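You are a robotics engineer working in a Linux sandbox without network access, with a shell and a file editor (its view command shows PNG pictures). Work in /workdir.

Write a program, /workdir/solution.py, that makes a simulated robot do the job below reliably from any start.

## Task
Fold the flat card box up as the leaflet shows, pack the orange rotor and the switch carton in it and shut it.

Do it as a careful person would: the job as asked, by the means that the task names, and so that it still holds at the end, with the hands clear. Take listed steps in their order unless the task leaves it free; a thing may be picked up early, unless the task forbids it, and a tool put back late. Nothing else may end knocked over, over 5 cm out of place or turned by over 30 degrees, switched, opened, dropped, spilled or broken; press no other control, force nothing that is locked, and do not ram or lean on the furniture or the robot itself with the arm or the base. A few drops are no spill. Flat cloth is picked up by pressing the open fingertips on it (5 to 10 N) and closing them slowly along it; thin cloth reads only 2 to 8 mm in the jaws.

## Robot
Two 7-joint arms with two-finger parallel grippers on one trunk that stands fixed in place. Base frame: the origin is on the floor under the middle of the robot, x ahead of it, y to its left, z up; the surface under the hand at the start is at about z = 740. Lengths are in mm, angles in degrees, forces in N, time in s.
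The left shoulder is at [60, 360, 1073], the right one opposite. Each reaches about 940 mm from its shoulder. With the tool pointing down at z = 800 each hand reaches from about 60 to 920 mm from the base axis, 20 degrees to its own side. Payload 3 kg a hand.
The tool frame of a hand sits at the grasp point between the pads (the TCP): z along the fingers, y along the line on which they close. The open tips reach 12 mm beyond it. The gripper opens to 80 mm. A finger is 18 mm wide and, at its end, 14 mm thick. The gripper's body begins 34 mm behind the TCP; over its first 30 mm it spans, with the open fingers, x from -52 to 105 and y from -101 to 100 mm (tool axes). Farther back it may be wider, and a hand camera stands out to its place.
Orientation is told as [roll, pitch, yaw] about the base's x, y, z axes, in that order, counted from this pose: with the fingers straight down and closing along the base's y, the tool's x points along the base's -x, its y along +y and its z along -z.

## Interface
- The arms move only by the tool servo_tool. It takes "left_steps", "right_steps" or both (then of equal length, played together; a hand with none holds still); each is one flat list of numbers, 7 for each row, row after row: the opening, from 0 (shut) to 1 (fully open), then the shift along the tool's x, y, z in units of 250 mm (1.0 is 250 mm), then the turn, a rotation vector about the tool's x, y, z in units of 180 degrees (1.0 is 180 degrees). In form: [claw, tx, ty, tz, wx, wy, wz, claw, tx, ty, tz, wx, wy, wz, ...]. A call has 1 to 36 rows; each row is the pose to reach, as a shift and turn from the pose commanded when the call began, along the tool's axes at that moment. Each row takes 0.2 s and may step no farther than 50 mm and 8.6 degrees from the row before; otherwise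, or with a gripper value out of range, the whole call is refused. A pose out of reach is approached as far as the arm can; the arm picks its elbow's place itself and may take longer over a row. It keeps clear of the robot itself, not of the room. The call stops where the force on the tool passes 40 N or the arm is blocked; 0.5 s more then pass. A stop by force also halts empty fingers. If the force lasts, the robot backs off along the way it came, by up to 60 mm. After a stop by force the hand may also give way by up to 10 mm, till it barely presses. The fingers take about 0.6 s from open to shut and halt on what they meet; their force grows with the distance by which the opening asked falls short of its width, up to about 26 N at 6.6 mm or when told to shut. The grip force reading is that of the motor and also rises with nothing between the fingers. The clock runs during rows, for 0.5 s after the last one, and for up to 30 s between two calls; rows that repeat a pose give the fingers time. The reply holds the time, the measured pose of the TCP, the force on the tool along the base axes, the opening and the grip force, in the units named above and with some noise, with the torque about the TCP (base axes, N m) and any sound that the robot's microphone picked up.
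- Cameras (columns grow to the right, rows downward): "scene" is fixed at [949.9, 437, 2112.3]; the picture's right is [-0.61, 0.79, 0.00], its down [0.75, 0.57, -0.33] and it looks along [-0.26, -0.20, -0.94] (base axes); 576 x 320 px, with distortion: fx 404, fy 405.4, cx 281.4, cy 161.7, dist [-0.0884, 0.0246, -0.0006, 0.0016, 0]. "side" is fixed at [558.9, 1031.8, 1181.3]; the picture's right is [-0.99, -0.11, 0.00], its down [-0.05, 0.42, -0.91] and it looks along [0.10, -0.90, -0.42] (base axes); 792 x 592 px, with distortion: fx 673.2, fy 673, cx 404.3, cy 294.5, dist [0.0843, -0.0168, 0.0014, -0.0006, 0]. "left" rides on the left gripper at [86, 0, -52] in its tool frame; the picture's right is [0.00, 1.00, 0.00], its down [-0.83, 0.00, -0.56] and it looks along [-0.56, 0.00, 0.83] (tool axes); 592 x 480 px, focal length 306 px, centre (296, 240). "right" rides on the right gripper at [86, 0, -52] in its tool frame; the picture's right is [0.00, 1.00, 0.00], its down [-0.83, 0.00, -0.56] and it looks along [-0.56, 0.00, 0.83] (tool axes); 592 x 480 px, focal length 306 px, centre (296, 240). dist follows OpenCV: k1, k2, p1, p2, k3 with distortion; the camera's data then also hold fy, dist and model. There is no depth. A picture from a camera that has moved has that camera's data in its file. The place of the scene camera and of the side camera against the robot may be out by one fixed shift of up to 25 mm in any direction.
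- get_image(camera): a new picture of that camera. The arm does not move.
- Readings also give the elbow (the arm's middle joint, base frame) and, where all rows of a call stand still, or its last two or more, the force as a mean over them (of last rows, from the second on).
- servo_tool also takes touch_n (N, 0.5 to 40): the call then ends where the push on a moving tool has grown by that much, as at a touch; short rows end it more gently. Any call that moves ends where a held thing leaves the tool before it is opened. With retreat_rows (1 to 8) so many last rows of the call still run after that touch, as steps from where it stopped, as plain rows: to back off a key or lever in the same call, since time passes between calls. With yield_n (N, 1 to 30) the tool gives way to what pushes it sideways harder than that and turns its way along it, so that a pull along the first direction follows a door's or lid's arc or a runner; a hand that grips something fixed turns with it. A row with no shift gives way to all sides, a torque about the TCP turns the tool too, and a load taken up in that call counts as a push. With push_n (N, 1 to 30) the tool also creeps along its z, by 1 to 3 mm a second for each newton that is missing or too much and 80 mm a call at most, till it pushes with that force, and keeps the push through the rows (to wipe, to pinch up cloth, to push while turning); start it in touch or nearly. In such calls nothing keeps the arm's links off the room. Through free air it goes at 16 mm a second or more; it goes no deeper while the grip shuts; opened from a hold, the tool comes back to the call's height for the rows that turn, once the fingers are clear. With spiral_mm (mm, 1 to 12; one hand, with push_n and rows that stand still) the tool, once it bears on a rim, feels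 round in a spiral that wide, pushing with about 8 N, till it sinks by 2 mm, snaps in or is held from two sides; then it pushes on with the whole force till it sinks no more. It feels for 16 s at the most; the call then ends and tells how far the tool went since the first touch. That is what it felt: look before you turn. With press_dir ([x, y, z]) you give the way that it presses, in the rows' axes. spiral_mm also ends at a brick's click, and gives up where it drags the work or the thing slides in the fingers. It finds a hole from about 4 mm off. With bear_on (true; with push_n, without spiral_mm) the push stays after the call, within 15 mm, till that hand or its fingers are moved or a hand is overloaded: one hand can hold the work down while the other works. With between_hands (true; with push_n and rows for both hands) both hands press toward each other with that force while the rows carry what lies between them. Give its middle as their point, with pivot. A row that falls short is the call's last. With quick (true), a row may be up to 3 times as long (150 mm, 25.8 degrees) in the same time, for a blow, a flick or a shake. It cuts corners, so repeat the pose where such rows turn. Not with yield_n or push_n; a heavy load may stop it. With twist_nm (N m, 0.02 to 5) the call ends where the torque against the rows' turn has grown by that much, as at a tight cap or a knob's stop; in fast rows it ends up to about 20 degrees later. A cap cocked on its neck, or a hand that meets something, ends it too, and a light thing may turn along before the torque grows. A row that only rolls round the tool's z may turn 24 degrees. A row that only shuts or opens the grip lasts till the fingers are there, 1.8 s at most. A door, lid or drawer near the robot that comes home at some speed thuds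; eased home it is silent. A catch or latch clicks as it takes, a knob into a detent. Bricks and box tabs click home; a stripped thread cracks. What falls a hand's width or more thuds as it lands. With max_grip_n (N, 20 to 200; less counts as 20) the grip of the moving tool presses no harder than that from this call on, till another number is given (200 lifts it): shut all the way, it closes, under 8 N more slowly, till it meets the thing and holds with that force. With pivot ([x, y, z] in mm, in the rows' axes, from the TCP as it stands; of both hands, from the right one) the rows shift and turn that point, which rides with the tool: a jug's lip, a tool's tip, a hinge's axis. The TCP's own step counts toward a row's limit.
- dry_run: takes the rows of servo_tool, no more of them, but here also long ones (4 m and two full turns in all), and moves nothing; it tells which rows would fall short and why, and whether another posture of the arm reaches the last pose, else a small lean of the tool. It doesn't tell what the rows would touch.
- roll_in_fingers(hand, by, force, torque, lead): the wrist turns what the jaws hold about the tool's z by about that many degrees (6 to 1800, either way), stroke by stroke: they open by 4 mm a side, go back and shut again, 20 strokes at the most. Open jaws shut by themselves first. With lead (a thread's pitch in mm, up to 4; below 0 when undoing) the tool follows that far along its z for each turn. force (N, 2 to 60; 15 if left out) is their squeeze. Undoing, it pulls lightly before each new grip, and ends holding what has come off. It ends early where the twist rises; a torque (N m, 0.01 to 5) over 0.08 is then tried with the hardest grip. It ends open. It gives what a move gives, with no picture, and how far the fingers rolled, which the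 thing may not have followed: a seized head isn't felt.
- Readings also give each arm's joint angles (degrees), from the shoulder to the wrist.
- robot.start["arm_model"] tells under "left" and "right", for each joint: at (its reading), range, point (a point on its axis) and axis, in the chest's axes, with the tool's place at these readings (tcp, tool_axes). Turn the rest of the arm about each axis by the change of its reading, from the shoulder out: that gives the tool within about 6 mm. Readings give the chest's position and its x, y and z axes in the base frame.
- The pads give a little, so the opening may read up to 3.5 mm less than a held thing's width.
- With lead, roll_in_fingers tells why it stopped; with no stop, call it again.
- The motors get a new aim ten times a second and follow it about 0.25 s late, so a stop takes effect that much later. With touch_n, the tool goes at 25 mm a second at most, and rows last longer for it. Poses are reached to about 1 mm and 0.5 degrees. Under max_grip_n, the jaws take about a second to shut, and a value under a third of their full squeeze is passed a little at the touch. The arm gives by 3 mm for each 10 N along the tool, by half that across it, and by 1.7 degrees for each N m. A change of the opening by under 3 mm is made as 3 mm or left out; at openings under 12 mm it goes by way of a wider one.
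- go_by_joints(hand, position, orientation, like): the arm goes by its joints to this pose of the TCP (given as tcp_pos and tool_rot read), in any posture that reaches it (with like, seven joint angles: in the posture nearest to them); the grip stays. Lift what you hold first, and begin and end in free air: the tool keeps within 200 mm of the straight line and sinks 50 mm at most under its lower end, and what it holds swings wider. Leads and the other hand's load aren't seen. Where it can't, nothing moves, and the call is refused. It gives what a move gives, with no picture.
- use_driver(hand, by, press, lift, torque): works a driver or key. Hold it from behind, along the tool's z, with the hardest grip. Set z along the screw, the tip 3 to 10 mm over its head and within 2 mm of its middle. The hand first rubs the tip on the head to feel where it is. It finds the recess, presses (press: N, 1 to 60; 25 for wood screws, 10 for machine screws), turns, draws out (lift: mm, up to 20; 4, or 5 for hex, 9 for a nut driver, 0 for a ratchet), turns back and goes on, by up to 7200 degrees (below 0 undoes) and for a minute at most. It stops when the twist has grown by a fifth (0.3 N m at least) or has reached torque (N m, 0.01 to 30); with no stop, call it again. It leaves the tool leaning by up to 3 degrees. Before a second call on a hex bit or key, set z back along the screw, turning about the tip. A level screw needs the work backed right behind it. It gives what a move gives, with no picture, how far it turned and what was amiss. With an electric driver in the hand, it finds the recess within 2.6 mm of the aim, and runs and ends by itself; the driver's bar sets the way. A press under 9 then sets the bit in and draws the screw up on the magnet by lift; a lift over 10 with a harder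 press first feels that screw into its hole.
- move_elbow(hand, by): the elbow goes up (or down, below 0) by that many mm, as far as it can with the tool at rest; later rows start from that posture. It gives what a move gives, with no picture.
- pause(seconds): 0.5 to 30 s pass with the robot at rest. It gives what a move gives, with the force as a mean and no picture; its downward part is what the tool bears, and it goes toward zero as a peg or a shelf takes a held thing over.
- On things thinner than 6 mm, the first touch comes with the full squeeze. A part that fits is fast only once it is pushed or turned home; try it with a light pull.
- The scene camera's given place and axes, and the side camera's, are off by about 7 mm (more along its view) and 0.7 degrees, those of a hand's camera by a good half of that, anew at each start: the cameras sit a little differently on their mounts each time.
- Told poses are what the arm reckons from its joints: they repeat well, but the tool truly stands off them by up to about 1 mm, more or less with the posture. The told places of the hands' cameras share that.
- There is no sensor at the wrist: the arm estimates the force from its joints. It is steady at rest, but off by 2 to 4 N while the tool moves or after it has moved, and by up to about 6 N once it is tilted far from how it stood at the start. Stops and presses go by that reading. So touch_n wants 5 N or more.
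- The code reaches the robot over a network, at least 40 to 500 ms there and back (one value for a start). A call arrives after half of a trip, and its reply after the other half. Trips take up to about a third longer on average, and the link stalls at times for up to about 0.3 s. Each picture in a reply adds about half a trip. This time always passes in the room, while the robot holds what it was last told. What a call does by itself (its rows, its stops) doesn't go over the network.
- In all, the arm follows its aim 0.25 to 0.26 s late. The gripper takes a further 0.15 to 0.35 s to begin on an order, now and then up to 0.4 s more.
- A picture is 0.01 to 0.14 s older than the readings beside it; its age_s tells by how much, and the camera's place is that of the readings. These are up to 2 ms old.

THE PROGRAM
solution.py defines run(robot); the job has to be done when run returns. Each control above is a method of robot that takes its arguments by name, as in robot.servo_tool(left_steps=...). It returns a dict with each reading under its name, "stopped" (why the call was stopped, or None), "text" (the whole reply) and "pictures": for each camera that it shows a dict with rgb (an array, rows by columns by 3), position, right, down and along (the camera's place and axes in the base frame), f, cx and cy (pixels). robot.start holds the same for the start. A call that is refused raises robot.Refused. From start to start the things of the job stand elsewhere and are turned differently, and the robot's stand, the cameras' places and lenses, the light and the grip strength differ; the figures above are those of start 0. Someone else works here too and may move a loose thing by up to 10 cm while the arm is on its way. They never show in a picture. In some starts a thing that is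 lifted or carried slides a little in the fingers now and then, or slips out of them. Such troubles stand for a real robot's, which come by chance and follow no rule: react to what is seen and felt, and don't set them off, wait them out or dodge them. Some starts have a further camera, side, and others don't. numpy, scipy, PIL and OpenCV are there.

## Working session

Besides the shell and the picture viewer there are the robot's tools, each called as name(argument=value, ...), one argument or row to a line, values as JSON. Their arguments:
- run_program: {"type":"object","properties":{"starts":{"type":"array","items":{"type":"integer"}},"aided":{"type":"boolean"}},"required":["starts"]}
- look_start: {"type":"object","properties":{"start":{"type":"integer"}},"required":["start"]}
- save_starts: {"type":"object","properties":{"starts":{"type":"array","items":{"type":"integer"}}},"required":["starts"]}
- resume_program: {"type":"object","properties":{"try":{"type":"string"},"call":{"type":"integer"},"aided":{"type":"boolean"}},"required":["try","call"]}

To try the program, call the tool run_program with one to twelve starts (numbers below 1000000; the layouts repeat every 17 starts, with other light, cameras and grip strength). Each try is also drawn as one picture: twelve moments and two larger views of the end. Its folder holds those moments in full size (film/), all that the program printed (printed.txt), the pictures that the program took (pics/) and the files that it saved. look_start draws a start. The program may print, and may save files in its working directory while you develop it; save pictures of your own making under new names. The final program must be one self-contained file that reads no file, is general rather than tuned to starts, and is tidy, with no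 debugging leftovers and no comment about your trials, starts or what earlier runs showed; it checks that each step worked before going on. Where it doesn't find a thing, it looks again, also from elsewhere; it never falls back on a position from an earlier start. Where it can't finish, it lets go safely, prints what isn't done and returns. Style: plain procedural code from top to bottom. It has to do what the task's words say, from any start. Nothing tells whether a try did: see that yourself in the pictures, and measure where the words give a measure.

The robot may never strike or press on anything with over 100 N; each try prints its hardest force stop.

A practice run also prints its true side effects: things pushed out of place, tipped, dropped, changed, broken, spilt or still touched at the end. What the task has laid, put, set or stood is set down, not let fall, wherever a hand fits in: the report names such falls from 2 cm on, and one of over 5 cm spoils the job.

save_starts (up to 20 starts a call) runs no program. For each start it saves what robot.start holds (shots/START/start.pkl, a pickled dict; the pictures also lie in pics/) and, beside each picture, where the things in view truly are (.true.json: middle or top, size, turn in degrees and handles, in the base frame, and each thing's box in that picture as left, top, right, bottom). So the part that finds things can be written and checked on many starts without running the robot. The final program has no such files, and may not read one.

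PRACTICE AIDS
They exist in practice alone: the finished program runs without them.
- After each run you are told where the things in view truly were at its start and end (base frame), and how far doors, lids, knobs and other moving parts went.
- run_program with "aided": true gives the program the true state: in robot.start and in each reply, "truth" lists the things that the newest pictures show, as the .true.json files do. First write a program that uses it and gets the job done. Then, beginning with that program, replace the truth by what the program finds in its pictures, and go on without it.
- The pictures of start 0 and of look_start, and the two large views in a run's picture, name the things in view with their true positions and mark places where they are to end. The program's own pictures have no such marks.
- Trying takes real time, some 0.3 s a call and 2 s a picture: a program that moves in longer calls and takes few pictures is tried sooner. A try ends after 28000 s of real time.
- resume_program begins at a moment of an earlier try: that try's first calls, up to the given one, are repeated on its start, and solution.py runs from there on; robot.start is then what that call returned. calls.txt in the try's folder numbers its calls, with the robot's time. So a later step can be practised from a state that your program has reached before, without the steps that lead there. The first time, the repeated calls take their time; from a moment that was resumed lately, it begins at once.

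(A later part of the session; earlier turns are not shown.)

```bash
cd /workdir; cat src/a_core.py src/b_model.py
```

```text
"""Fold the flat card box up, pack the rotor and the switch carton in it, and shut it.

Units are mm, degrees and N. Most points are given in the box frame: its origin
lies on the table under the middle of the box's floor, U runs across the box away
from the robot, V toward the lid and Z up. "Near" and "far" are -U and +U.
"""
import itertools
import re

import cv2
import numpy as np
from scipy.spatial.transform import Rotation

TABLE = 740.0
U, V, Z = np.eye(3)
HANDS = ('left', 'right')
SIGN = {'left': 1, 'right': -1}
SHOULDER = {'left': np.array([60.0, 360.0, 1073.0]), 'right': np.array([60.0, -360.0, 1073.0])}
DOWN = np.diag([-1.0, 1.0, -1.0])   # fingers down, closing along V
TIP = (0, 0, 12)                    # points of the tool: between the fingertips,
HEEL = (9, 0, 12)                   # the tips' edge on the camera's side
TOE = (-9, 0, 12)                   # and their edge on the other side
ELBOW_OUT = [-50, 22, 60, 138, -25, 45, -62]    # a posture of the left arm that leaves room for the right

S = {}                              # what is known of the robot and the box


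class Trouble(Exception):
    """A move did not go as planned; the step may be tried again."""


class GiveUp(Exception):
    """The job cannot be finished."""


# ---------------------------------------------------------------- geometry

def cos_sin(angle):
    return np.cos(np.radians(angle)), np.sin(np.radians(angle))


def turn(axis, angle):
    return cv2.Rodrigues(np.radians(angle) * np.asarray(axis, float))[0]


def ray(angle):
    """Unit vector at this angle from V toward Z."""
    return np.array([0.0, *cos_sin(angle)])


def along(lean=0):
    """Fingers down and closing along V, their tips swung toward +V by lean."""
    return turn(U, lean) @ DOWN


def across(hand, lean=0):
    """Fingers down and closing along U, the hand leaning toward its own arm."""
    return turn(U, -SIGN[hand] * lean) @ turn(Z, -SIGN[hand] * 90) @ DOWN


def flank(rot, toward):
    """The tip corner of shut fingers that leads when they move this way."""
    return (9, 12 * np.sign(rot[:, 1] @ toward), 12)


def set_box(x, y, yaw):
    S['box'] = np.array([x, y, yaw], float)
    S['origin'], S['axes'] = np.array([x, y, TABLE]), turn(Z, yaw)


def in_box(point):
    return S['axes'].T @ (np.asarray(point, float) - S['origin'])


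def place(point, rot, tip=TIP, width=None):
    """Waypoint that puts a point of the tool at a point of the base frame."""
    return np.asarray(point, float) - rot @ np.asarray(tip, float), rot, width


def pose(point, rot, tip=TIP, width=None):
    """Waypoint that puts a point of the tool at a point of the box frame."""
    return place(S['origin'] + S['axes'] @ np.asarray(point, float), S['axes'] @ rot, tip, width)


def stretch(waypoint):
    """How far the right wrist's centre is from its shoulder at this waypoint; 715 mm is the arm's limit."""
    fingers = waypoint[1][:, 2]
    arm = waypoint[0] - 207 * fingers - SHOULDER['right']
    return np.hypot(arm @ fingers, np.linalg.norm(np.cross(arm, fingers)) - 88)


# ---------------------------------------------------------------- moving

def note(reply):
    if 'left_tcp_pos' in reply:
        S['reply'] = reply
    S['clicks'] += sum(line.count('click') for line in reply['text'].split('\n') if 'heard' in line)
    dev_note(reply)  #dev
    return reply


def measured(hand):
    reply = S['reply']
    rot = Rotation.from_euler('xyz', reply[hand + '_tool_rot'], degrees=True).as_matrix() @ DOWN
    return np.array(reply[hand + '_tcp_pos'], float), rot


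def opening(hand):
    return S['reply'][hand + '_gripper_width']


def tare(hand):
    S['tare'][hand] = np.array(S['reply'][hand + '_wrist_force'], float)


def force(hand):
    """Force on the tool since the last tare, along the box's axes."""
    return S['axes'].T @ (np.array(S['reply'][hand + '_wrist_force']) - S['tare'][hand])


def split(plans, step):
    """Cut the hands' waypoints into rows that the robot accepts, in step with each other."""
    now = {hand: S['aim'][hand] for hand in plans}
    tracks = {hand: [] for hand in plans}
    for i in range(max(len(plan) for plan in plans.values())):
        legs, count = {}, 1
        for hand, plan in plans.items():
            goal = [old if new is None else new for old, new in zip(now[hand], plan[min(i, len(plan) - 1)])]
            shift = goal[0] - now[hand][0]
            twist = Rotation.from_matrix(now[hand][1].T @ goal[1]).as_rotvec()
            count = max(count, np.linalg.norm(shift) / step, np.degrees(np.linalg.norm(twist)) / 8)
            legs[hand], now[hand] = (now[hand][0], now[hand][1], shift, twist, goal[2]), tuple(goal)
        count = int(np.ceil(count - 1e-6))
        for hand, (start, rot, shift, twist, width) in legs.items():
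            for part in np.arange(1, count + 1) / count:
                tracks[hand].append((start + part * shift, rot @ Rotation.from_rotvec(part * twist).as_matrix(), width))
    return tracks


def as_rows(hand, track):
    start, axes, _ = S['aim'][hand]
    rows = []
    for position, rot, width in track:
        rows += [width / 80, *(axes.T @ (position - start) / 250), *(Rotation.from_matrix(axes.T @ rot).as_rotvec() / np.pi)]
    return [float(value) for value in rows]


def go(left=None, right=None, step=40.0, hold=0, **options):
    """Move one or both hands through waypoints (position, axes, opening; None keeps one)."""
    plans = {hand: plan if isinstance(plan, list) else [plan]
             for hand, plan in zip(HANDS, (left, right)) if plan is not None}
    tracks = {hand: track + track[-1:] * hold for hand, track in split(plans, step).items()}
    for first in range(0, max(len(track) for track in tracks.values()), 36):
        rows = {hand + '_steps': as_rows(hand, track[first:first + 36]) for hand, track in tracks.items()}
        reply = note(S['robot'].servo_tool(**rows, **options))
        if not reply['stopped'] and 'out of reach' not in reply['text']:
            S['aim'].update({hand: track[first:first + 36][-1] for hand, track in tracks.items()})
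            continue
        found = re.search(r'row (\d+)', reply['stopped'] or '')
        done = first + (int(found.group(1)) - 1 if found else 0)
        rest = {hand: tracks[hand][done:] if hand in tracks else [S['aim'][hand]] for hand in HANDS}
        S['aim'] = {hand: (*measured(hand), rest[hand][0][2]) for hand in HANDS}
        if 'held thing left' not in (reply['stopped'] or ''):
            raise Trouble(reply['stopped'] or 'a pose is out of reach')
        return go(**rest, **options)    # springy card left the fingers: go on, and restore the other hand's push


def move(hand, plan, **options):
    go(**{hand: plan}, **options)


def shift(hand, by, width=None, **options):
    move(hand, (S['aim'][hand][0] + S['axes'] @ np.asarray(by, float), None, width), **options)


def set_jaws(hand, width, hold=3, **options):
    move(hand, (None, None, width), hold=hold, **options)


def raised(hand, height):
    """Waypoint straight above where the hand is aimed, at least this high over the table."""
    position = S['aim'][hand][0].copy()
    position[2] = max(position[2], TABLE + height)
    return position, None, None


def press(hand, point, rot, tip, newtons):
    """Set the tool down on a point of the box and bear on it with this force."""
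    point = np.asarray(point, float)
    move(hand, pose(point + 6 * Z, rot, tip), step=20, hold=2)
    tare(hand)
    move(hand, pose(point - newtons / 6 * Z - newtons / 14 * U, rot, tip), step=3, hold=1)
    bear(hand, newtons)


def bear(hand, newtons):
    """Raise or lower a hand that touches until it bears this force."""
    for _ in range(5):
        excess = force(hand)[2] - newtons
        if abs(excess) < 3:
            return
        shift(hand, [0, 0, np.clip(excess / 3.4, -3, 3)], step=2, hold=1)


def within_reach(waypoint):
    """This waypoint of the right hand, drawn toward its shoulder as far as it takes."""
    position, rot, width = waypoint
    while stretch((position, rot)) > 690:
        position = position + 0.01 * (SHOULDER['right'] - position) * [1, 1, 0]
    return position, rot, width


def home_pose(hand):
    if hand == 'left':
        return pose([0, 255, 190], across(hand), width=80)
    return within_reach(pose([0, -125, 190], across(hand), width=80))


def elbow_out():
    """How far the left elbow stands outside the upright plane through its shoulder and its hand."""
    reach = np.cross(Z, measured('left')[0] - SHOULDER['left'])
    return (np.array(S['reply']['left_elbow']) - SHOULDER['left']) @ reach / np.linalg.norm(reach)


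def go_home():
    """Lift both hands off the work and bring them to where their cameras see the whole box."""
    go(**{hand: raised(hand, 130) for hand in HANDS}, step=25)
    go(**{hand: home_pose(hand) for hand in HANDS})
    st('home out %.0f' % elbow_out())  #dev
    if elbow_out() < -50:
        position, rot, width = S['aim']['left']
        angles = Rotation.from_matrix(rot @ DOWN.T).as_euler('xyz', degrees=True)
        try:
            note(S['robot'].go_by_joints(hand='left', position=position.tolist(), orientation=angles.tolist(), like=ELBOW_OUT))
        except S['robot'].Refused as e:
            detail('refused', e)  #dev
            return
        S['aim']['left'] = (*measured('left'), width)
        st('elbow')  #dev


# ---------------------------------------------------------------- the shape of the box

def mirrored(half):
    return half + [(-u, v) for u, v in half[::-1]]


def side_name(sign):
    return 'far ' if sign > 0 else 'near '


def list_panels():
    """Each panel's parent, the way it points from its crease, and its outline in the flat blank, begun on that crease."""
    panels = {
        'floor': (None, V, mirrored([(91.5, -86.5), (91.5, 86.5)])),
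        'front wall': ('floor', -V, mirrored([(92.5, -86.5), (92.5, -139.6)])),
        'wall top': ('front wall', -V, mirrored([(89, -139.6), (89, -146.5)])),
        'inner wall': ('wall top', -V, mirrored([(89, -146.5), (86, -198), (69, -198), (67, -200.5), (35, -200.5), (33, -198)])),
        'back wall': ('floor', V, mirrored([(92.5, 86.5), (92.5, 139.5)])),
        'lid': ('back wall', V, mirrored([(88, 139.5), (88, 302.4)])),
        'flap': ('lid', V, mirrored([(82.5, 302.4), (71, 347.4)]))}
    ear = [(94, 83), (143, 83), (143, 123), (133, 143.2), (94, 143.2)]
    wing = [(87, 146), (97, 147), (107, 154.5), (117, 166.5), (125, 181.5), (132, 196), (132, 278.5), (87, 296.5)]
    for sign in (1, -1):
        side = side_name(sign) + 'side'
        panels[side] = ('floor', sign * U, [(sign * u, v) for u, v in ((91.5, -83), (145, -83), (145, 83), (91.5, 83))])
        panels[side_name(sign) + 'front ear'] = (side, -V, [(sign * u, -v) for u, v in ear])
        panels[side_name(sign) + 'back ear'] = (side, V, [(sign * u, v) for u, v in ear])
        panels[side_name(sign) + 'wing'] = ('lid', sign * U, [(sign * u, v) for u, v in wing])
    return panels


PANELS = list_panels()
NAMES = list(PANELS)
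OUTLINES = [np.array([(u, v, 0) for u, v in outline], float) for _, _, outline in PANELS.values()]


def draw_blank():
    """Map of the flat blank, in mm from (-200, -250), that holds each panel's number and -1 elsewhere."""
    blank = np.full((650, 400), -1, np.int16)
    for number, outline in enumerate(OUTLINES):
        cv2.fillPoly(blank, [np.int32(np.round(outline[:, :2] + (200, 250)))], number)
    return blank


BLANK = draw_blank()


def panel_at(points):
    cells = np.clip(np.round(points[..., :2] + (200, 250)), 0, (399, 649)).astype(int)
    return BLANK[cells[..., 1], cells[..., 0]]


def list_marks():
    """Points along the panels' free edges and creases: place, direction, panel, and whether it is on a crease."""
    marks = []
    for number, outline in enumerate(OUTLINES[1:], 1):
        outward = PANELS[NAMES[number]][1]
        for start, end in zip(outline, np.roll(outline, -1, 0)):
            length = np.linalg.norm(end - start)
            way = (end - start) / length
            for point in start + np.outer(np.arange(length % 6 / 2 + 3, length - 2, 6), way):
                creased = abs((point - outline[0]) @ outward) < 0.1
                if creased or set(panel_at(point + np.outer([-3, 3], np.cross(way, Z)))) <= {number, -1}:
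                    marks.append((point, way, number, creased))
    return [np.array(column) for column in zip(*marks)]


MARKS, MARK_WAYS, MARK_PANELS, MARK_CREASES = list_marks()

# The model is one vector: the box's x, y and yaw, its creases' angles, and how each hand's camera sits on its mount.
POSE = [0, 1, 2]
HINGE = {name: number + 2 for number, name in enumerate(NAMES) if number}
MOUNT = {'left': list(range(17, 23)), 'right': list(range(23, 29))}


def angle(name):
    return S['model'][HINGE[name]]


def panel_frames(model):
    """Rotations and shifts that take each panel's middle plane from the flat blank to the base frame."""
    rots, shifts = [turn(Z, model[2])], [np.array([model[0], model[1], TABLE + 1.5])]
    for number, (parent, outward, _) in enumerate(list(PANELS.values())[1:], 1):
        above, bend, crease = NAMES.index(parent), turn((outward[1], -outward[0], 0), model[number + 2]), OUTLINES[number][0]
        rots.append(rots[above] @ bend)
        shifts.append(shifts[above] + rots[above] @ (crease - bend @ crease))
    return np.array(rots), np.array(shifts)


def box_faces(model):
    return [outline @ rot.T + shift for outline, rot, shift in zip(OUTLINES, *panel_frames(model))]


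# ---------------------------------------------------------------- pictures

def make_view(picture, hand):
    """A hand camera's picture as maps of its colours, balanced on the blue of the table."""
    def tones(blur):
        red, green, blue = cv2.split(np.log(cv2.GaussianBlur(picture['rgb'].astype(np.float32), (0, 0), blur) + 6))
        return green, red - blue, green - (red + blue) / 2

    light, warm, green = tones(1.4)
    table = (warm < -0.08) & (light > 3.5) & (np.abs(green) < 0.12)
    if table.mean() > 0.01:
        warm, green = warm - np.median(warm[table]) - 0.4, green - np.median(green[table])
    centre = np.array([picture['cx'], picture['cy']]) - 0.5
    rows, columns = np.indices(light.shape)
    clear = (rows - centre[1] < 0.26 * picture['f']) | (np.abs(columns - centre[0]) < 0.31 * picture['f'])    # of the fingers
    rotor = np.clip(np.minimum((warm - 1.1) / 0.15, (green + 0.15) / 0.05), -1, 1)
    carton = np.clip(np.minimum((green - 0.2) / 0.05, (0.2 - warm) / 0.1), -1, 1)
    carton = cv2.morphologyEx(carton, cv2.MORPH_CLOSE, np.ones((9, 9), np.uint8))
    card = np.clip(np.minimum(warm / 0.15, (green - 0.015) / 0.03), -1, 1) * (warm < 1.3) * (carton < 0)
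    sharp_light, sharp_warm, _ = tones(0.8)
    return {'hand': hand, 'position': np.array(picture['position'], float), 'f': picture['f'], 'centre': centre,
            'axes': np.array([picture['right'], picture['down'], picture['along']], float), 'clear': np.float32(clear),
            'card': card * clear, 'rotor': rotor * clear, 'carton': carton * clear, 'table': np.float32((warm < -0.15) & clear),
            'tones': np.dstack([sharp_light, sharp_warm])}


def camera(view, model):
    """The camera's place and axes, corrected for how it sits on its mount."""
    mount = model[MOUNT[view['hand']]]
    return view['position'] + mount[:3] @ view['axes'], turn(mount[3:], 1) @ view['axes']


def project(view, model, points):
    position, axes = camera(view, model)
    local = (points - position) @ axes.T
    return view['centre'] + view['f'] * local[..., :2] / np.maximum(local[..., 2:], 15)


def unproject(view, pixel, height):
    """The point at this height over the table that a pixel shows."""
    position, axes = camera(view, S['model'])
    way = np.append((pixel - view['centre']) / view['f'], 1) @ axes
    return position + way * (TABLE + height - position[2]) / way[2]


def sample(image, pixels):
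    return cv2.remap(image, pixels.astype(np.float32), None, cv2.INTER_LINEAR)


def overlap(view, colour, model, faces):
    """Pixels of this colour that the faces cover, less the other pixels that they cover."""
    mask = np.zeros(view['clear'].shape, np.uint8)
    for face in faces:
        cv2.fillPoly(mask, [np.int32(project(view, model, face) * 16)], 1, shift=4)
    return cv2.mean(view[colour], mask)[0] * cv2.countNonZero(mask)


def mark_points(frames, lifts):
    rots, shifts = frames[0][MARK_PANELS], frames[1][MARK_PANELS]
    return np.einsum('nij,nj->ni', rots, MARKS + np.outer(lifts, Z)) + shifts


def marks_in_view(view, model, frames):
    """The marks that show in a view: which, how far off the card's middle, their pixels, normals and spacing."""
    rots, shifts = frames
    eyes = np.einsum('kji,kj->ki', rots, camera(view, model)[0] - shifts)
    lifts = (1.5 * np.sign(eyes[:, 2]) * np.interp(np.abs(rots[:, 2, 2]), [0.5, 0.9], [0, 1]))[MARK_PANELS]
    points = mark_points(frames, lifts)
    sight = (points[None] - shifts[:, None]) @ rots - eyes[:, None]
    part = -eyes[:, None, 2] / np.where(sight[..., 2] == 0, 1e-9, sight[..., 2])
    crossed = panel_at(eyes[:, None] + np.clip(part, 0, 1)[..., None] * sight) == np.arange(len(NAMES))[:, None]
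    hidden = (crossed & (part > 0) & (part < 0.985) & (MARK_PANELS != np.arange(len(NAMES))[:, None])).any(0)
    pixels = project(view, model, points)
    ways = project(view, model, points + np.einsum('nij,nj->ni', rots[MARK_PANELS], MARK_WAYS)) - pixels
    spacing = np.linalg.norm(ways, axis=1) + 1e-9
    inside = sample(view['clear'], pixels[None])[0] > 0.5
    inside &= np.all(np.abs(pixels - view['centre']) < view['centre'] - 8, axis=1)
    shown = inside & ~hidden & (points[:, 2] > TABLE - 5) & (~MARK_CREASES | (np.abs(model[MARK_PANELS + 2]) > 45))
    return shown, lifts, pixels[shown], (ways[:, ::-1] * (1, -1) / spacing[:, None])[shown], 6 * spacing[shown]


def contrast(view, pixels, normals, offsets):
    """How sharply the picture changes across each mark, at these distances from it."""
    line = pixels[:, None] + normals[:, None] * offsets[:, None]
    change = 0
    for aside in (-2, 0, 2):
        moved = line + aside * normals[:, None, ::-1] * (1, -1)
        change += sample(view['tones'], moved + normals[:, None]) - sample(view['tones'], moved - normals[:, None])
    return np.linalg.norm(change, axis=2) / 3


def likeness(views, model):
    """How well the model's outline and edges agree with the views."""
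    frames, faces, total = panel_frames(model), box_faces(model), 0
    for view in views:
        total += overlap(view, 'card', model, faces)
        shown, _, pixels, normals, spacing = marks_in_view(view, model, frames)
        if shown.any():
            strength = contrast(view, pixels, normals, np.array([-1.5, 0, 1.5])) @ [0.3, 0.4, 0.3]
            total += 8 * spacing @ (np.minimum(strength / 0.25, 1) - 0.4)
    return total


def climb(score, start, units, steps):
    """Raise a score by changing one number at a time, in ever smaller steps; units maps index to step size."""
    best, top = start.copy(), score(start)
    for step in steps:
        improved = True
        while improved:
            improved = False
            for (index, unit), sign in itertools.product(units.items(), (1, -1)):
                trial = best.copy()
                trial[index] += sign * step * unit
                value = score(trial)
                if value > top + 1:
                    best, top, improved = trial, value, True
    return best


def settle(views, start, spreads, reaches):
    """Fit the model's edges to the pictures' by least squares; spreads maps index to how far it may be off."""
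    model, free, stiffness = start.copy(), list(spreads), 2 / np.array(list(spreads.values()))
    for reach in reaches:
        nudged = [model + 0.1 * np.eye(len(model))[index] for index in free]
        frames, nudged_frames = panel_frames(model), [panel_frames(other) for other in nudged]
        slopes, gaps = [np.diag(stiffness)], [stiffness * (start - model)[free]]
        for view in views:
            shown, lifts, pixels, normals, _ = marks_in_view(view, model, frames)
            if not shown.any():
                continue
            offsets = np.arange(-reach, reach + 0.1, 0.5)
            strength = contrast(view, pixels, normals, offsets)
            weights = strength ** 4 * np.exp(-(offsets / reach) ** 2) + 1e-12
            gap = weights @ offsets / weights.sum(1)
            trust = np.minimum(strength.max(1) / 0.3, 1) ** 2 / np.hypot(1, 3 * gap / reach)
            moves = [project(view, other, mark_points(moved, lifts)[shown]) - pixels for other, moved in zip(nudged, nudged_frames)]
            slopes.append(trust[:, None] * np.einsum('kni,ni->nk', moves, normals) / 0.1)
            gaps.append(trust * gap)
        model[free] += np.linalg.lstsq(np.vstack(slopes), np.concatenate(gaps), rcond=None)[0]
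    return model


def box_overlap(views, model, colour='card'):
    faces = box_faces(model)
    return sum(overlap(view, colour, model, faces) for view in views)


def box_shows(views, model):
    """Whether the model's outline is in view and is mostly filled with card."""
    return box_overlap(views, model) > 0.45 * max(box_overlap(views, model, 'clear'), 12000)


def fit_outline(views, start, steps):
    return climb(lambda model: box_overlap(views, model), start, {0: 1, 1: 1, 2: 0.3}, steps)


def search_box(views, start):
    """Find the box, folded as far as it is, anywhere on the table."""
    seeds = [np.r_[seed, start[3:]] for seed in itertools.product(range(450, 851, 80), range(-200, 441, 80), range(-180, 180, 30))]
    seeds.sort(key=lambda model: -box_overlap(views, model))
    return max((fit_outline(views, seed, (32, 16, 8, 4, 2)) for seed in seeds[:12]), key=lambda model: box_overlap(views, model))


def fit_box(views, start, chains=(), loose=()):
    """Find the box again: the creases of each chain may have turned by any angle, the loose ones by a little."""
    def score(model):
        return likeness(views, model)

    free = [HINGE[name] for name in (*itertools.chain(*chains), *loose)]
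    model = start.copy()
    for _ in range(2):
        for chain in chains:
            grid = {1: range(-92, 125, 4), 2: range(0, 100, 9), 3: range(0, 100, 18)}[len(chain)]
            trials = [model] + [model.copy() for _ in range(len(grid) ** len(chain))]
            for trial, angles in zip(trials[1:], itertools.product(grid, repeat=len(chain))):
                trial[[HINGE[name] for name in chain]] = angles
            model = max(trials, key=score)
        before = model
        model = fit_outline(views, model, (32, 16, 8, 4, 2))
        model = climb(score, model, {0: 1, 1: 1, 2: 0.3, **dict.fromkeys(free, 2)}, (4, 2, 1))
        if np.linalg.norm((model - before)[POSE] * (1, 1, 3)) < 3:
            break
    return settle(views, model, {0: 5, 1: 5, 2: 2, **dict.fromkeys(free, 3)}, (3, 3, 3, 3))


def fit_mounts(views, start):
    """Find how the cameras sit on their mounts from views of the flat blank, taken with the hands turned two ways."""
    spreads = {0: 20, 1: 20, 2: 5}
    for hand in HANDS:
        spreads.update(zip(MOUNT[hand], (3, 3, 8, 0.4, 0.4, 0.5)))
    return settle(views, fit_outline(views, start, (16, 8, 4, 2)), spreads, (14, 14, 10, 10, 7, 5, 4, 3, 3, 3, 3))


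def item_faces(name, spot):
    """Flat faces that make up an item lying at (x, y, yaw); the jaws close across its yaw."""
    if name == 'carton':
        rim = np.array([(42.5, 22.5, 0), (-42.5, 22.5, 0), (-42.5, -22.5, 0), (42.5, -22.5, 0)])
        faces = [rim + 18 * Z] + [np.array([a, b, b + 18 * Z, a + 18 * Z]) for a, b in zip(rim, np.roll(rim, 1, 0))]
    else:
        c, s = cos_sin(np.arange(0, 360, 20))
        chord = 15 * s * (1 + 0.45 * c)
        blade = np.c_[32 + 17.5 * c, 6 + 0.97 * chord, 6 + 0.24 * chord]
        faces = [np.c_[14 * c, 14 * s, 0 * c + z] for z in (0, 6, 12, 19)] + [blade @ turn(Z, a).T for a in (45, 135, 225, 315)]
    return [face @ turn(Z, spot[2]).T + (spot[0], spot[1], TABLE) for face in faces]


def spot_item(name, views):
    """The (x, y, yaw) of an item that shows whole in one of the views, or None."""
    model, found = S['model'], []
    for view in views:
        def score(spot):
            return overlap(view, name, model, item_faces(name, spot))

        _, _, stats, centres = cv2.connectedComponentsWithStats(np.uint8(view[name] > 0))
        for blob in 1 + np.argsort(-stats[1:, cv2.CC_STAT_AREA])[:3]:
            x, y, _ = unproject(view, centres[blob], 10)
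            if stats[blob, cv2.CC_STAT_AREA] < 100 or not (300 < x < 1050 and abs(y) < 700):
                continue
            seed = max((np.array([x, y, yaw]) for yaw in range(0, 180, 15)), key=score)
            spot = climb(score, seed, {0: 1, 1: 1, 2: 2}, (8, 4, 2, 1, 0.5))
            faces = item_faces(name, spot)
            area = max(overlap(view, 'clear', model, faces), stats[blob, cv2.CC_STAT_AREA])
            in_view = sample(view['clear'], project(view, model, np.vstack(faces))[None]).mean()
            if score(spot) > 0.35 * area and in_view > 0.7:
                found.append((score(spot), spot))
    return max(found, key=lambda entry: entry[0])[1] if found else None


def map_table(views):
    """Note where the table's near edge is, and how far each place on it is from an edge or an obstacle."""
    x, y = np.meshgrid(np.arange(200, 1100, 4), np.arange(-600, 700, 4), indexing='ij')
    points = np.dstack([x, y, 0 * x + TABLE])
    table = np.uint8(sum(sample(view['table'], project(view, S['model'], points)) for view in views) > 0.5)
    table = cv2.morphologyEx(table, cv2.MORPH_OPEN, np.ones((3, 3), np.uint8))
    _, parts, stats, _ = cv2.connectedComponentsWithStats(table)
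    table = np.uint8((parts > 0) & (stats[parts, cv2.CC_STAT_AREA] > 1500))
    for face in box_faces(S['model']) + [face for name, spot in S['items'].items() for face in item_faces(name, spot)]:
        cv2.fillPoly(table, [np.int32((face[:, 1::-1] - (-600, 200)) / 4)], 1)
    table = cv2.morphologyEx(table, cv2.MORPH_CLOSE, np.ones((9, 9), np.uint8))
    S['edge'] = 200 + 4 * np.median(table[:, 130:240].argmax(0))
    S['margins'] = 4 * cv2.distanceTransform(table, cv2.DIST_L2, 5)


def table_margin(spot):
    return S['margins'][int(spot[0] - 200) // 4, int(spot[1] + 600) // 4]
```

```bash
cd /workdir; cat src/b_vision.py src/d_items.py src/z_dev.py
```

```text
# ---------------------------------------------------------------- looking

def take_view(hand):
    picture = note(S['robot'].get_image(camera=hand))['pictures'][hand]
    dev_record(hand)  #dev
    return make_view(picture, hand)


def adopt(model):
    S['model'] = model
    set_box(*model[POSE])


def overviews():
    """Yield both hands' views of the table from high up, from one place after another."""
    for x, left, right in ((500, 260, -120), (600, 170, -260), (440, 380, -20)):
        go(**{hand: raised(hand, 290) for hand in HANDS})
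        go(**{hand: place([x, y, TABLE + 310], turn(V, 10) @ DOWN, width=80) for hand, y in zip(HANDS, (left, right))}, hold=1)
        yield [take_view(hand) for hand in HANDS]


def leave_overview():
    x, y, _ = S['box']
    go(left=place([x - 40, max(y, 60) + 200, TABLE + 240], across('left')), right=place([520, -110, TABLE + 240], across('right')))


def find_box():
    """Search the whole table for the box; returns the views that show it."""
    for views in overviews():
        model = search_box(views, S['model'])
        if box_shows(views, model):
            adopt(model)
            return views
    raise GiveUp('finding the box')


def search_item(name):
    """Search the whole table for an item."""
    for views in overviews():
        spot = spot_item(name, views)
        if spot is not None:
            return spot
    raise GiveUp('finding the ' + name)


def find_item(name):
    """Find an item again with the right hand, which hovers where it last was."""
    spot = spot_item(name, [take_view('right')])
    if spot is None:
        move('right', within_reach(raised('right', 230)), hold=1)
        spot = spot_item(name, [take_view('right')])
    if spot is None:
        spot = search_item(name)
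        leave_overview()
        go_home()
    S['items'][name] = spot


def survey():
    """Find the blank, both items and the table's edges."""
    views = find_box()
    for name in ('rotor', 'carton'):
        spot = spot_item(name, views)
        S['items'][name] = search_item(name) if spot is None else spot
    map_table(views)
    stage('survey')  #dev
    leave_overview()


def look(chains=(), loose=()):
    """Bring the hands home and measure the box again; see fit_box for the arguments."""
    for _ in range(3):
        go_home()
        expected = np.r_[S['box'], S['model'][3:]]
        S['views'] = [take_view(hand) for hand in HANDS]
        model = fit_box(S['views'], expected, chains, loose)
        if not box_shows(S['views'], model):
            find_box()
            leave_overview()
            continue
        adopt(model)
        if np.all(np.abs(model - expected)[POSE] < (35, 35, 10)):
            return
    raise GiveUp('finding the box')


def calibrate():
    """Measure the hands' cameras against the flat blank; the folding wants it known to about a millimetre."""
    for _ in range(3):
        look()
        before = S['model']
        go(left=pose([-55, 255, 200], DOWN), right=within_reach(pose([-55, -125, 200], DOWN)), hold=1)
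        views = [take_view(hand) for hand in HANDS] + S['views']
        adopt(fit_mounts(views, before))
        if box_overlap(views, S['model']) > 0.88 * box_overlap(views, S['model'], 'clear'):
            stage('calib')  #dev
            return go_home()
        adopt(before)
    raise GiveUp('measuring the blank')

# ---------------------------------------------------------------- the rotor and the carton

ITEMS = {'rotor': {'period': 90, 'open': 62, 'height': 11.5, 'held': (22, 56), 'spot': (34, 28)},
         'carton': {'period': 180, 'open': 70, 'height': 5.0, 'held': (38, 48), 'spot': (-42, -18)}}


def leaning(point, yaw, most):
    """Tool axes at this yaw, leaning outward as little as it takes to reach a point; None if it takes more than most."""
    outward = (np.asarray(point) - SHOULDER['right']) * [1, 1, 0]
    for lean in range(0, most + 1, 2):
        rot = turn(np.cross(outward, Z) / np.linalg.norm(outward), lean) @ turn(Z, yaw) @ DOWN
        if stretch(place(point, rot)) < 706:
            return rot
    return None


def grip_axes(name):
    x, y, yaw = S['items'][name]
    period = ITEMS[name]['period']
    return leaning([x, y, TABLE + 5], (yaw + period / 2 - 15) % period - period / 2 + 15, 6)


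def hover_over(name, axes, width):
    """Bring the right hand over an item and find it again from there."""
    for _ in range(4):
        before, rot = S['items'][name][:2].copy(), axes(name)
        if rot is None:
            raise Trouble('the %s lies too far away' % name)
        move('right', place([*before, TABLE + 75], rot, width=width), hold=2)
        find_item(name)
        if np.linalg.norm(S['items'][name][:2] - before) < 15 and axes(name) is not None:
            return axes(name)
    raise Trouble('the %s does not lie still' % name)


def draw_nearer(name):
    """Draw an item that is too far away to be gripped toward the robot, under the fingertips."""
    def axes(name):
        x, y, _ = S['items'][name] - SHOULDER['right']
        return leaning([*S['items'][name][:2], TABLE + 19], np.degrees(np.arctan2(y, x)), 38)

    rot = hover_over(name, axes, 0)
    top = np.array([*S['items'][name][:2], TABLE + 19])
    way = (SHOULDER['right'] - top) * [1, 1, 0]
    way /= np.linalg.norm(way)
    move('right', place(top + 8 * Z, rot, HEEL), step=15, hold=1)
    tare('right')
    move('right', place(top - 2.5 * Z, rot, HEEL), step=2, hold=1)
    st('on top')  #dev
    move('right', place(top - 2.5 * Z + 55 * way, rot, HEEL), step=6, hold=1)
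    st('drawn')  #dev
    shift('right', [0, 0, 20], step=6)
    shift('right', [0, 0, 40], hold=1)
    find_item(name)


def pick(name):
    """Take an item off the table with the right hand; returns the height of the tips and the tool's axes."""
    rot = hover_over(name, grip_axes, ITEMS[name]['open'])
    x, y, _ = S['items'][name]
    height = ITEMS[name]['height'] + 15 * abs(rot[2, 1])
    move('right', place([x, y, TABLE + 35], rot))
    move('right', place([x, y, TABLE + height], rot), step=8, hold=1)
    st('down %s h %.0f' % (name, height))  #dev
    set_jaws('right', 0, hold=8, max_grip_n=20)
    st('grip ff %.0f' % S['reply']['right_finger_force'])  #dev
    check_held(name)
    return height, rot


def check_held(name):
    low, high = ITEMS[name]['held']
    if not low < opening('right') < high:
        raise Trouble('the %s is not in the fingers' % name)


def release():
    width = opening('right') + 7
    set_jaws('right', width, hold=4, max_grip_n=200)
    st('released')  #dev
    shift('right', [0, 0, 30], step=8)


def park(name, spot):
    """Carry an item, just clear of the table, to a place out of the folding's way."""
    move('left', pose([0, 260, 200], across('left')))
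    height, rot = pick(name)
    shift('right', [0, 0, 8], step=4)
    move('right', place([*spot, TABLE + height + 8], rot), step=20)
    check_held(name)
    move('right', place([*spot, TABLE + height], rot), step=3, hold=1)
    release()
    shift('right', [0, 0, 35], hold=1)
    find_item(name)


def pack(name):
    """Set an item down on the floor of the box."""
    move('left', pose([0, 330, 230], across('left')))
    height, _ = pick(name)
    u, v = ITEMS[name]['spot']
    shift('right', [0, 0, 10], step=4)
    move('right', raised('right', 12 + height + 65), step=20)
    check_held(name)
    move('right', pose([u, v, height + 65], across('right')), step=25)
    st('over')  #dev
    check_held(name)
    move('right', pose([u, v, 24], across('right')), step=12)
    move('right', pose([u, v, max(9.5, height + 3)], across('right')), step=2, hold=2)
    st('set')  #dev
    release()


def is_packed(name):
    spot = spot_item(name, S['views'])
    return spot is not None and np.all(np.abs(in_box([*spot[:2], TABLE])[:2]) < 66)


def clearance(spot):
    """Distance from a point of the table to where the card and the fingers go while folding."""
    u, v = spot[:2] - np.array(S['work'])
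    return min(np.hypot(max(abs(u) - half, 0), max(front - v, 0)) for half, front in ((158, -162), (98, -206), (28, -245)))


def free_spot(name):
    """A place on the table nearby that is out of the way, clear of the other item and in easy reach."""
    def room(spot):
        others = [np.linalg.norm(spot - item[:2]) - 104 for key, item in S['items'].items() if key != name]
        return min(clearance(spot) - 54, 690 - stretch(place([*spot, TABLE + 5], DOWN)), table_margin(spot) - 32, *others)

    spots = [np.array([x, y], float) for x in range(380, 830, 8) for y in range(-400, 0, 8)]
    spot = max(spots, key=lambda spot: min(room(spot), 12) - 0.02 * np.linalg.norm(spot - S['items'][name][:2]))
    if room(spot) < 0:
        raise GiveUp('finding room for the %s beside the box' % name)
    return spot


def bring_into_reach(name):
    attempt('drawing the %s nearer' % name, lambda: grip_axes(name) is not None, lambda: draw_nearer(name), tries=6)


def arrange():
    """Bring the blank to the table's edge, square to the robot, with the items clear of it."""
    x, y = S['work'] = max(S['edge'] + 92, 455), 142
    clear_y = max(y, max(item[1] for item in S['items'].values()) + 270)
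    attempt('bringing the blank into reach', lambda: blank_lies_at(x, clear_y), lambda: drag_blank(x, clear_y), tries=6)
    calibrate()
    for name in ITEMS:
        bring_into_reach(name)
        attempt('moving the %s aside' % name, lambda: clearance(S['items'][name]) > 50, lambda: park(name, free_spot(name)))
    attempt('bringing the blank into place', lambda: blank_lies_at(x, y), lambda: drag_blank(x, y), tries=6)


def withdraw():
    """Let go of everything and lift both hands clear, as far as that can be done."""
    for action in (let_go, lambda: go(**{hand: raised(hand, 190) for hand in HANDS}, step=20)):
        try:
            action()
        except (Trouble, S['robot'].Refused) as trouble:
            print('withdrawing: %s' % trouble)


def run(robot):
    S.update(robot=robot, reply=robot.start, clicks=0, tare={}, items={})
    S['aim'] = {hand: (*measured(hand), 80.0) for hand in HANDS}
    adopt(np.zeros(29))
    dev_start(robot)  #dev
    try:
        if not RESUME:  #dev
            survey()  #undent
            arrange()  #undent
        if angle('inner wall') != 89.5:  #dev
            fold_tray()  #undent
        fold_lid()
        for name in ('carton', 'rotor'):
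            bring_into_reach(name)
            attempt('packing the ' + name, lambda: is_packed(name), lambda: pack(name), tries=4)
        attempt('shutting the lid', lid_is_shut, shut_lid, [['back wall', 'lid', 'flap']])
        print('The box is folded, packed and shut.')
    except (GiveUp, Trouble, robot.Refused) as reason:
        print('Not done: %s, and all that follows it.' % reason)
        log('GIVEUP', reason)  #dev
        withdraw()

import pickle, json
np.set_printoptions(precision=1, suppress=True, linewidth=200)
DEV = dict(T={}, calls=0, shown={}, rec=[])
TN = {'near side': 'left side', 'far side': 'right side', 'near front ear': 'left front ear', 'far front ear': 'right front ear', 'near back ear': 'left back ear', 'far back ear': 'right back ear', 'front wall': 'front wall', 'wall top': 'wall top', 'inner wall': 'inner wall', 'back wall': 'back wall', 'lid': 'lid', 'flap': 'lid flap', 'near wing': 'left lid wing', 'far wing': 'right lid wing'}
SH = dict(zip(TN, 'Ns Fs NF FF NB FB fw wt iw bw lid flap Nw Fw'.split()))
LAY = {(639,216):(468,-255),(599,76):(357,-310),(634,163):(457,-250),(665,265):(514,-196),(605,74):(386,-270),(746,295):(510,-289),(696,204):(482,-290),(670,100):(500,-320),(570,187):(360,-250),(655,-17):(503,-345),(644,115):(332,-300),(568,65):(350,-310),(652,215):(460,-235),(587,126):(421,-255),(569,142):(360,-290),(539,113):(421,-260),(535,155):(414,-245)}
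AM = {'left': {'at': [22.4, -3.34, 4.91, 120.94, 0.4, 62.33, 27.03], 'point': [[60.0, 360.0, 0.0], [60.0, 360.0, 0.0], [43.0, 367.0, 315.5], [116.2, 329.2, 320.3], [452.7, 156.1, 215.4], [452.7, 156.1, 215.4], [531.1, 115.8, 108.5]], 'axis': [[0.0, 0.0, -1.0], [0.3811, 0.9245, 0.0], [0.0539, -0.0222, -0.9983], [0.4587, 0.8886, 0.005], [-0.7885, 0.4044, 0.4635], [0.4558, 0.8901, -0.0012], [-0.0004, 0.0015, 1.0]], 'tcp': [531.1, 115.6, 8.5], 'tool_axes': [[-1.0, 0.0016, -0.0004], [0.0016, 1.0, -0.0015], [0.0004, -0.0015, -1.0]]}, 'right': {'at': [2.9, -10.7, 4.22, 139.84, 1.01, 50.85, 6.4], 'point': [[60.0, -360.0, 0.0], [60.0, -360.0, 0.0], [1.4, -363.0, 310.5], [81.8, -352.8, 325.8], [429.3, -312.3, 147.2], [429.3, -312.3, 147.2], [516.7, -302.4, 40.2]], 'axis': [[0.0, 0.0, 1.0], [-0.0507, 0.9987, 0.0], [-0.1855, -0.0094, 0.9826], [-0.1228, 0.9923, -0.0137], [0.7705, 0.0866, -0.6315], [-0.1117, 0.9937, 0.0], [-0.0001, 0.0, -1.0]], 'tcp': [516.7, -302.4, -59.8], 'tool_axes': [[-1.0, -0.0002, 0.0001], [-0.0002, 1.0, 0.0], [-0.0001, 0.0, -1.0]]}}
def fk(h, q):
    m = AM[h]; Rr = np.eye(3); t = np.zeros(3); P = []; A = []
    for p, a, d in zip(m['point'], m['axis'], np.array(q) - m['at']):
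        p = np.array(p); a = np.array(a); P.append(Rr @ p + t); A.append(Rr @ a)
        Q = Rotation.from_rotvec(a * np.radians(d)).as_matrix(); t = t + Rr @ (p - Q @ p); Rr = Rr @ Q
    o = np.array([0, 0, 1073.0])
    return np.array(P) + o, np.array(A), Rr @ np.array(m['tcp']) + t + o, Rr @ np.array(m['tool_axes']).T
def caps(h, q):
    P, A, p, R = fk(h, q); w = P[5]; b = A[5] * (1 if h == 'right' else -1); f = A[4] * np.sign(A[4] @ (w - P[3])); x, y, z = R.T
    return {'upper': (P[1], P[2], 65), 'elbow': (P[3] - 55 * A[3], P[3] + 55 * A[3], 58), 'fore': (w - 310 * f, w - 210 * f, 58), 'thin': (w - 200 * f + 70 * b, w + 80 * b, 32),
            'head': (w, w + 75 * b, 50), 'l6': (w, p - 207 * z, 48), 'l7': (p - 130 * z, p - 250 * z, 45), 'body': (p - 65 * z - 72 * y, p - 65 * z + 72 * y, 32),
            'block': (p - 50 * z - 38 * x, p - 110 * z - 38 * x, 16), 'cam': (p - 56 * z + 88 * x, p - 100 * z + 40 * x, 18)}
def gap(ql, qr):
    a = caps('left', ql); b = caps('right', qr); s = np.linspace(0, 1, 14)[:, None]; best = []
    for i, (p0, p1, r) in a.items():
        for j, (q0, q1, t) in b.items():
            best.append((np.linalg.norm((p0 + s * (p1 - p0))[:, None] - (q0 + s * (q1 - q0))[None], axis=2).min() - r - t, i, j))
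    return min(best)
def swivel(h, q=None):
    P, A, p, R = fk(h, q); ax = P[5] - P[1]; ax /= np.linalg.norm(ax); e = P[3] - P[1]; e -= ax * (e @ ax)
    up = np.array([0, 0, 1.]) - ax * ax[2]; up /= np.linalg.norm(up); out = np.cross(up, ax) * (1 if h == 'left' else -1)
    return np.degrees(np.arctan2(e @ out, e @ up))
def log(*a, file='log.txt'):
    with open(file, 'a') as f: print(*a, file=f)
def detail(*a): log(*a, file='detail.txt')
def dev_note(r):
    DEV['calls'] += 1
    for t in r.get('truth') or []: DEV['T'][t['name'].replace('flat card box ', '')] = t
    DEV['seen'] = [t['name'].replace('flat card box ', '') for t in r.get('truth') or []]
    S.setdefault('fresh', set()).update(DEV['seen'])
    extra = [l for l in r['text'].split('\n') if l and not l.startswith(('left_', 'right_', 'chest', 'clock', 'left joints', 'right joints', 'stops so far', 'picture', 'camera'))]
    extra = ' | '.join(extra).replace('(the readings are from after the stop); the commanded pose is now the measured one', '').replace('; the commanded pose is now the measured one', '')
    if extra and 'left_tcp_pos' in r and not r.get('pictures'): detail('   >>', extra[:170])
    if 'leant' in extra or 'thud' in extra or 'crack' in extra: log('   >>', extra[:120])
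def dev_start(robot):
    dev_note(robot.start); DEV['calls'] = RESUME
    if RESUME:
        S.update(STATE); adopt(S['model']); S['margins'] = np.full((225, 325), 99.); S['views'] = [take_view(h) for h in HANDS]
        if S['clicks'] and angle('front wall') > 82 and angle('wall top') + angle('inner wall') > 155:
            S['model'][[HINGE[n] for n in NAMES[1:] if 'side' in n or 'ear' in n.split() or n in ('front wall', 'wall top', 'inner wall')]] = 89.5
def true_box():
    T = DEV['T']; b = T['flat card box']; yaw = b['yaw']; c = np.array(b['centre'], float)
    ref = {'left side': (-91.5, 0), 'right side': (91.5, 0), 'front wall': (0, -86.5), 'back wall': (0, 86.5)}
    if abs(T.get('back wall', {'now': 9})['now']) < 1.5:
        ref['lid'] = (0, 139.5)
        if abs(T.get('lid', {'now': 9})['now']) < 1.5: ref['lid flap'] = (0, 302.4)
    ks = [k for k in ref if k in S['fresh']]
    if len(ks) >= 3:
        A = np.array([(0, 0)] + [ref[k] for k in ks], float); Q = np.array([c[:2]] + [T[k]['pivot'][:2] for k in ks], float); a = A - A.mean(0); q = Q - Q.mean(0)
        y = np.degrees(np.arctan2((a[:, 0] * q[:, 1] - a[:, 1] * q[:, 0]).sum(), (a * q).sum())); yaw = np.clip(y, yaw - .5, yaw + .5)
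        c = Q.mean(0) - turn(Z, yaw)[:2, :2] @ A.mean(0)
    return np.array([c[0], c[1], yaw])
def dev_record(c):
    T = DEV['T']
    if c == 'left': S['fresh'] = set(DEV['seen'])
    if 'flat card box' in T:
        log(json.dumps(dict(call=DEV['calls'], cam=c, box=list(true_box()), angles={k: T[v]['now'] for k, v in TN.items() if v in T}, seen=DEV['seen'], items={n: T[n] for n in ('orange rotor', 'switch carton') if n in T}, hands={h: [measured(h)[0].tolist(), measured(h)[1].tolist(), opening(h)] for h in HANDS})), file='truth.jsonl')
def dev_angles(every=False):
    T = DEV['T']; out = []
    for k, v in TN.items():
        if v in T and (abs(T[v]['now'] - DEV['shown'].get((every, k), 0)) > 0.9): DEV['shown'][every, k] = T[v]['now']; out.append('%s=%.0f' % (SH[k], T[v]['now']))
    return ' '.join(out)
def st(tag):
    r = S['reply']; s = '%s #%d t=%.0f ' % (tag, DEV['calls'], r['clock'])
    for h in HANDS:
        p, R = measured(h); q = in_box(p + R[:, 2] * 12)
        if q[2] < 150 or 'lift' in tag: s += '%s %.0f %.0f %.1f F %.0f %.0f %.0f%s ' % (h[0].upper(), *q, *(S['axes'].T @ r[h + '_wrist_force']), ' w%.0f' % opening(h) if opening(h) > 1 else '')
    g = gap(r['left_joint angles'], r['right_joint angles'])
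    s += 'sw%.0f/%.0f ' % tuple(swivel(h, r[h + '_joint angles']) for h in HANDS) + ('gap%.0f %s-%s ' % g if g[0] < 22 else '')
    if 'flat card box' in DEV['T']:
        b = DEV['T']['flat card box']; s += '| %.0f %.0f y%.0f%s ' % (*in_box(b['centre'])[:2], b['yaw'], ' t%.0f' % b['tilt'] if b['tilt'] else '') + dev_angles()
    detail(s.replace('-0 ', '0 '))
def stage(what):
    s = '%s #%d t=%.0f box %.0f %.0f %.1f ' % (''.join(w[:5] for w in what.replace('the ', '').split()), DEV['calls'], S['reply']['clock'], *S['box'])
    T = DEV['T']
    if 'flat card box' in T: s += 'e %.1f %.1f %.1f ' % tuple(S['box'] - true_box())
    for k, v in TN.items():
        tr = T[v]['now'] if v in T else None
        if abs(angle(k) - DEV['shown'].get(('v', k), 0)) > 3.5 or tr is not None and abs(tr - DEV['shown'].get(('t', k), 0)) > 3.5:
            DEV['shown']['v', k] = angle(k); DEV['shown']['t', k] = tr or 0; s += '%s=%.0f%s ' % (SH[k], angle(k), '' if tr is None else '/%.0f' % tr)
    if any(w in what for w in ('aside', 'nearer', 'survey')): s += ' '.join('%s %.0f %.0f %.0f' % (k, *v) for k, v in S['items'].items())
    if 'survey' in what: s += ' edge %.0f' % S['edge']
    if 'pack' in what:
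        for k in S['items']:
            q = spot_item(k, S['views'])
            if q is not None: s += '%s %.0f %.0f %.0f ' % (k, *in_box([*q[:2], 0])[:2], q[2])
    log(s); detail('==', s)
    with np.printoptions(precision=4): log(DEV['calls'], repr({k: S[k] for k in ('model', 'items', 'edge', 'work', 'clicks') if k in S}).replace('\n', ''), file='states.txt')
```

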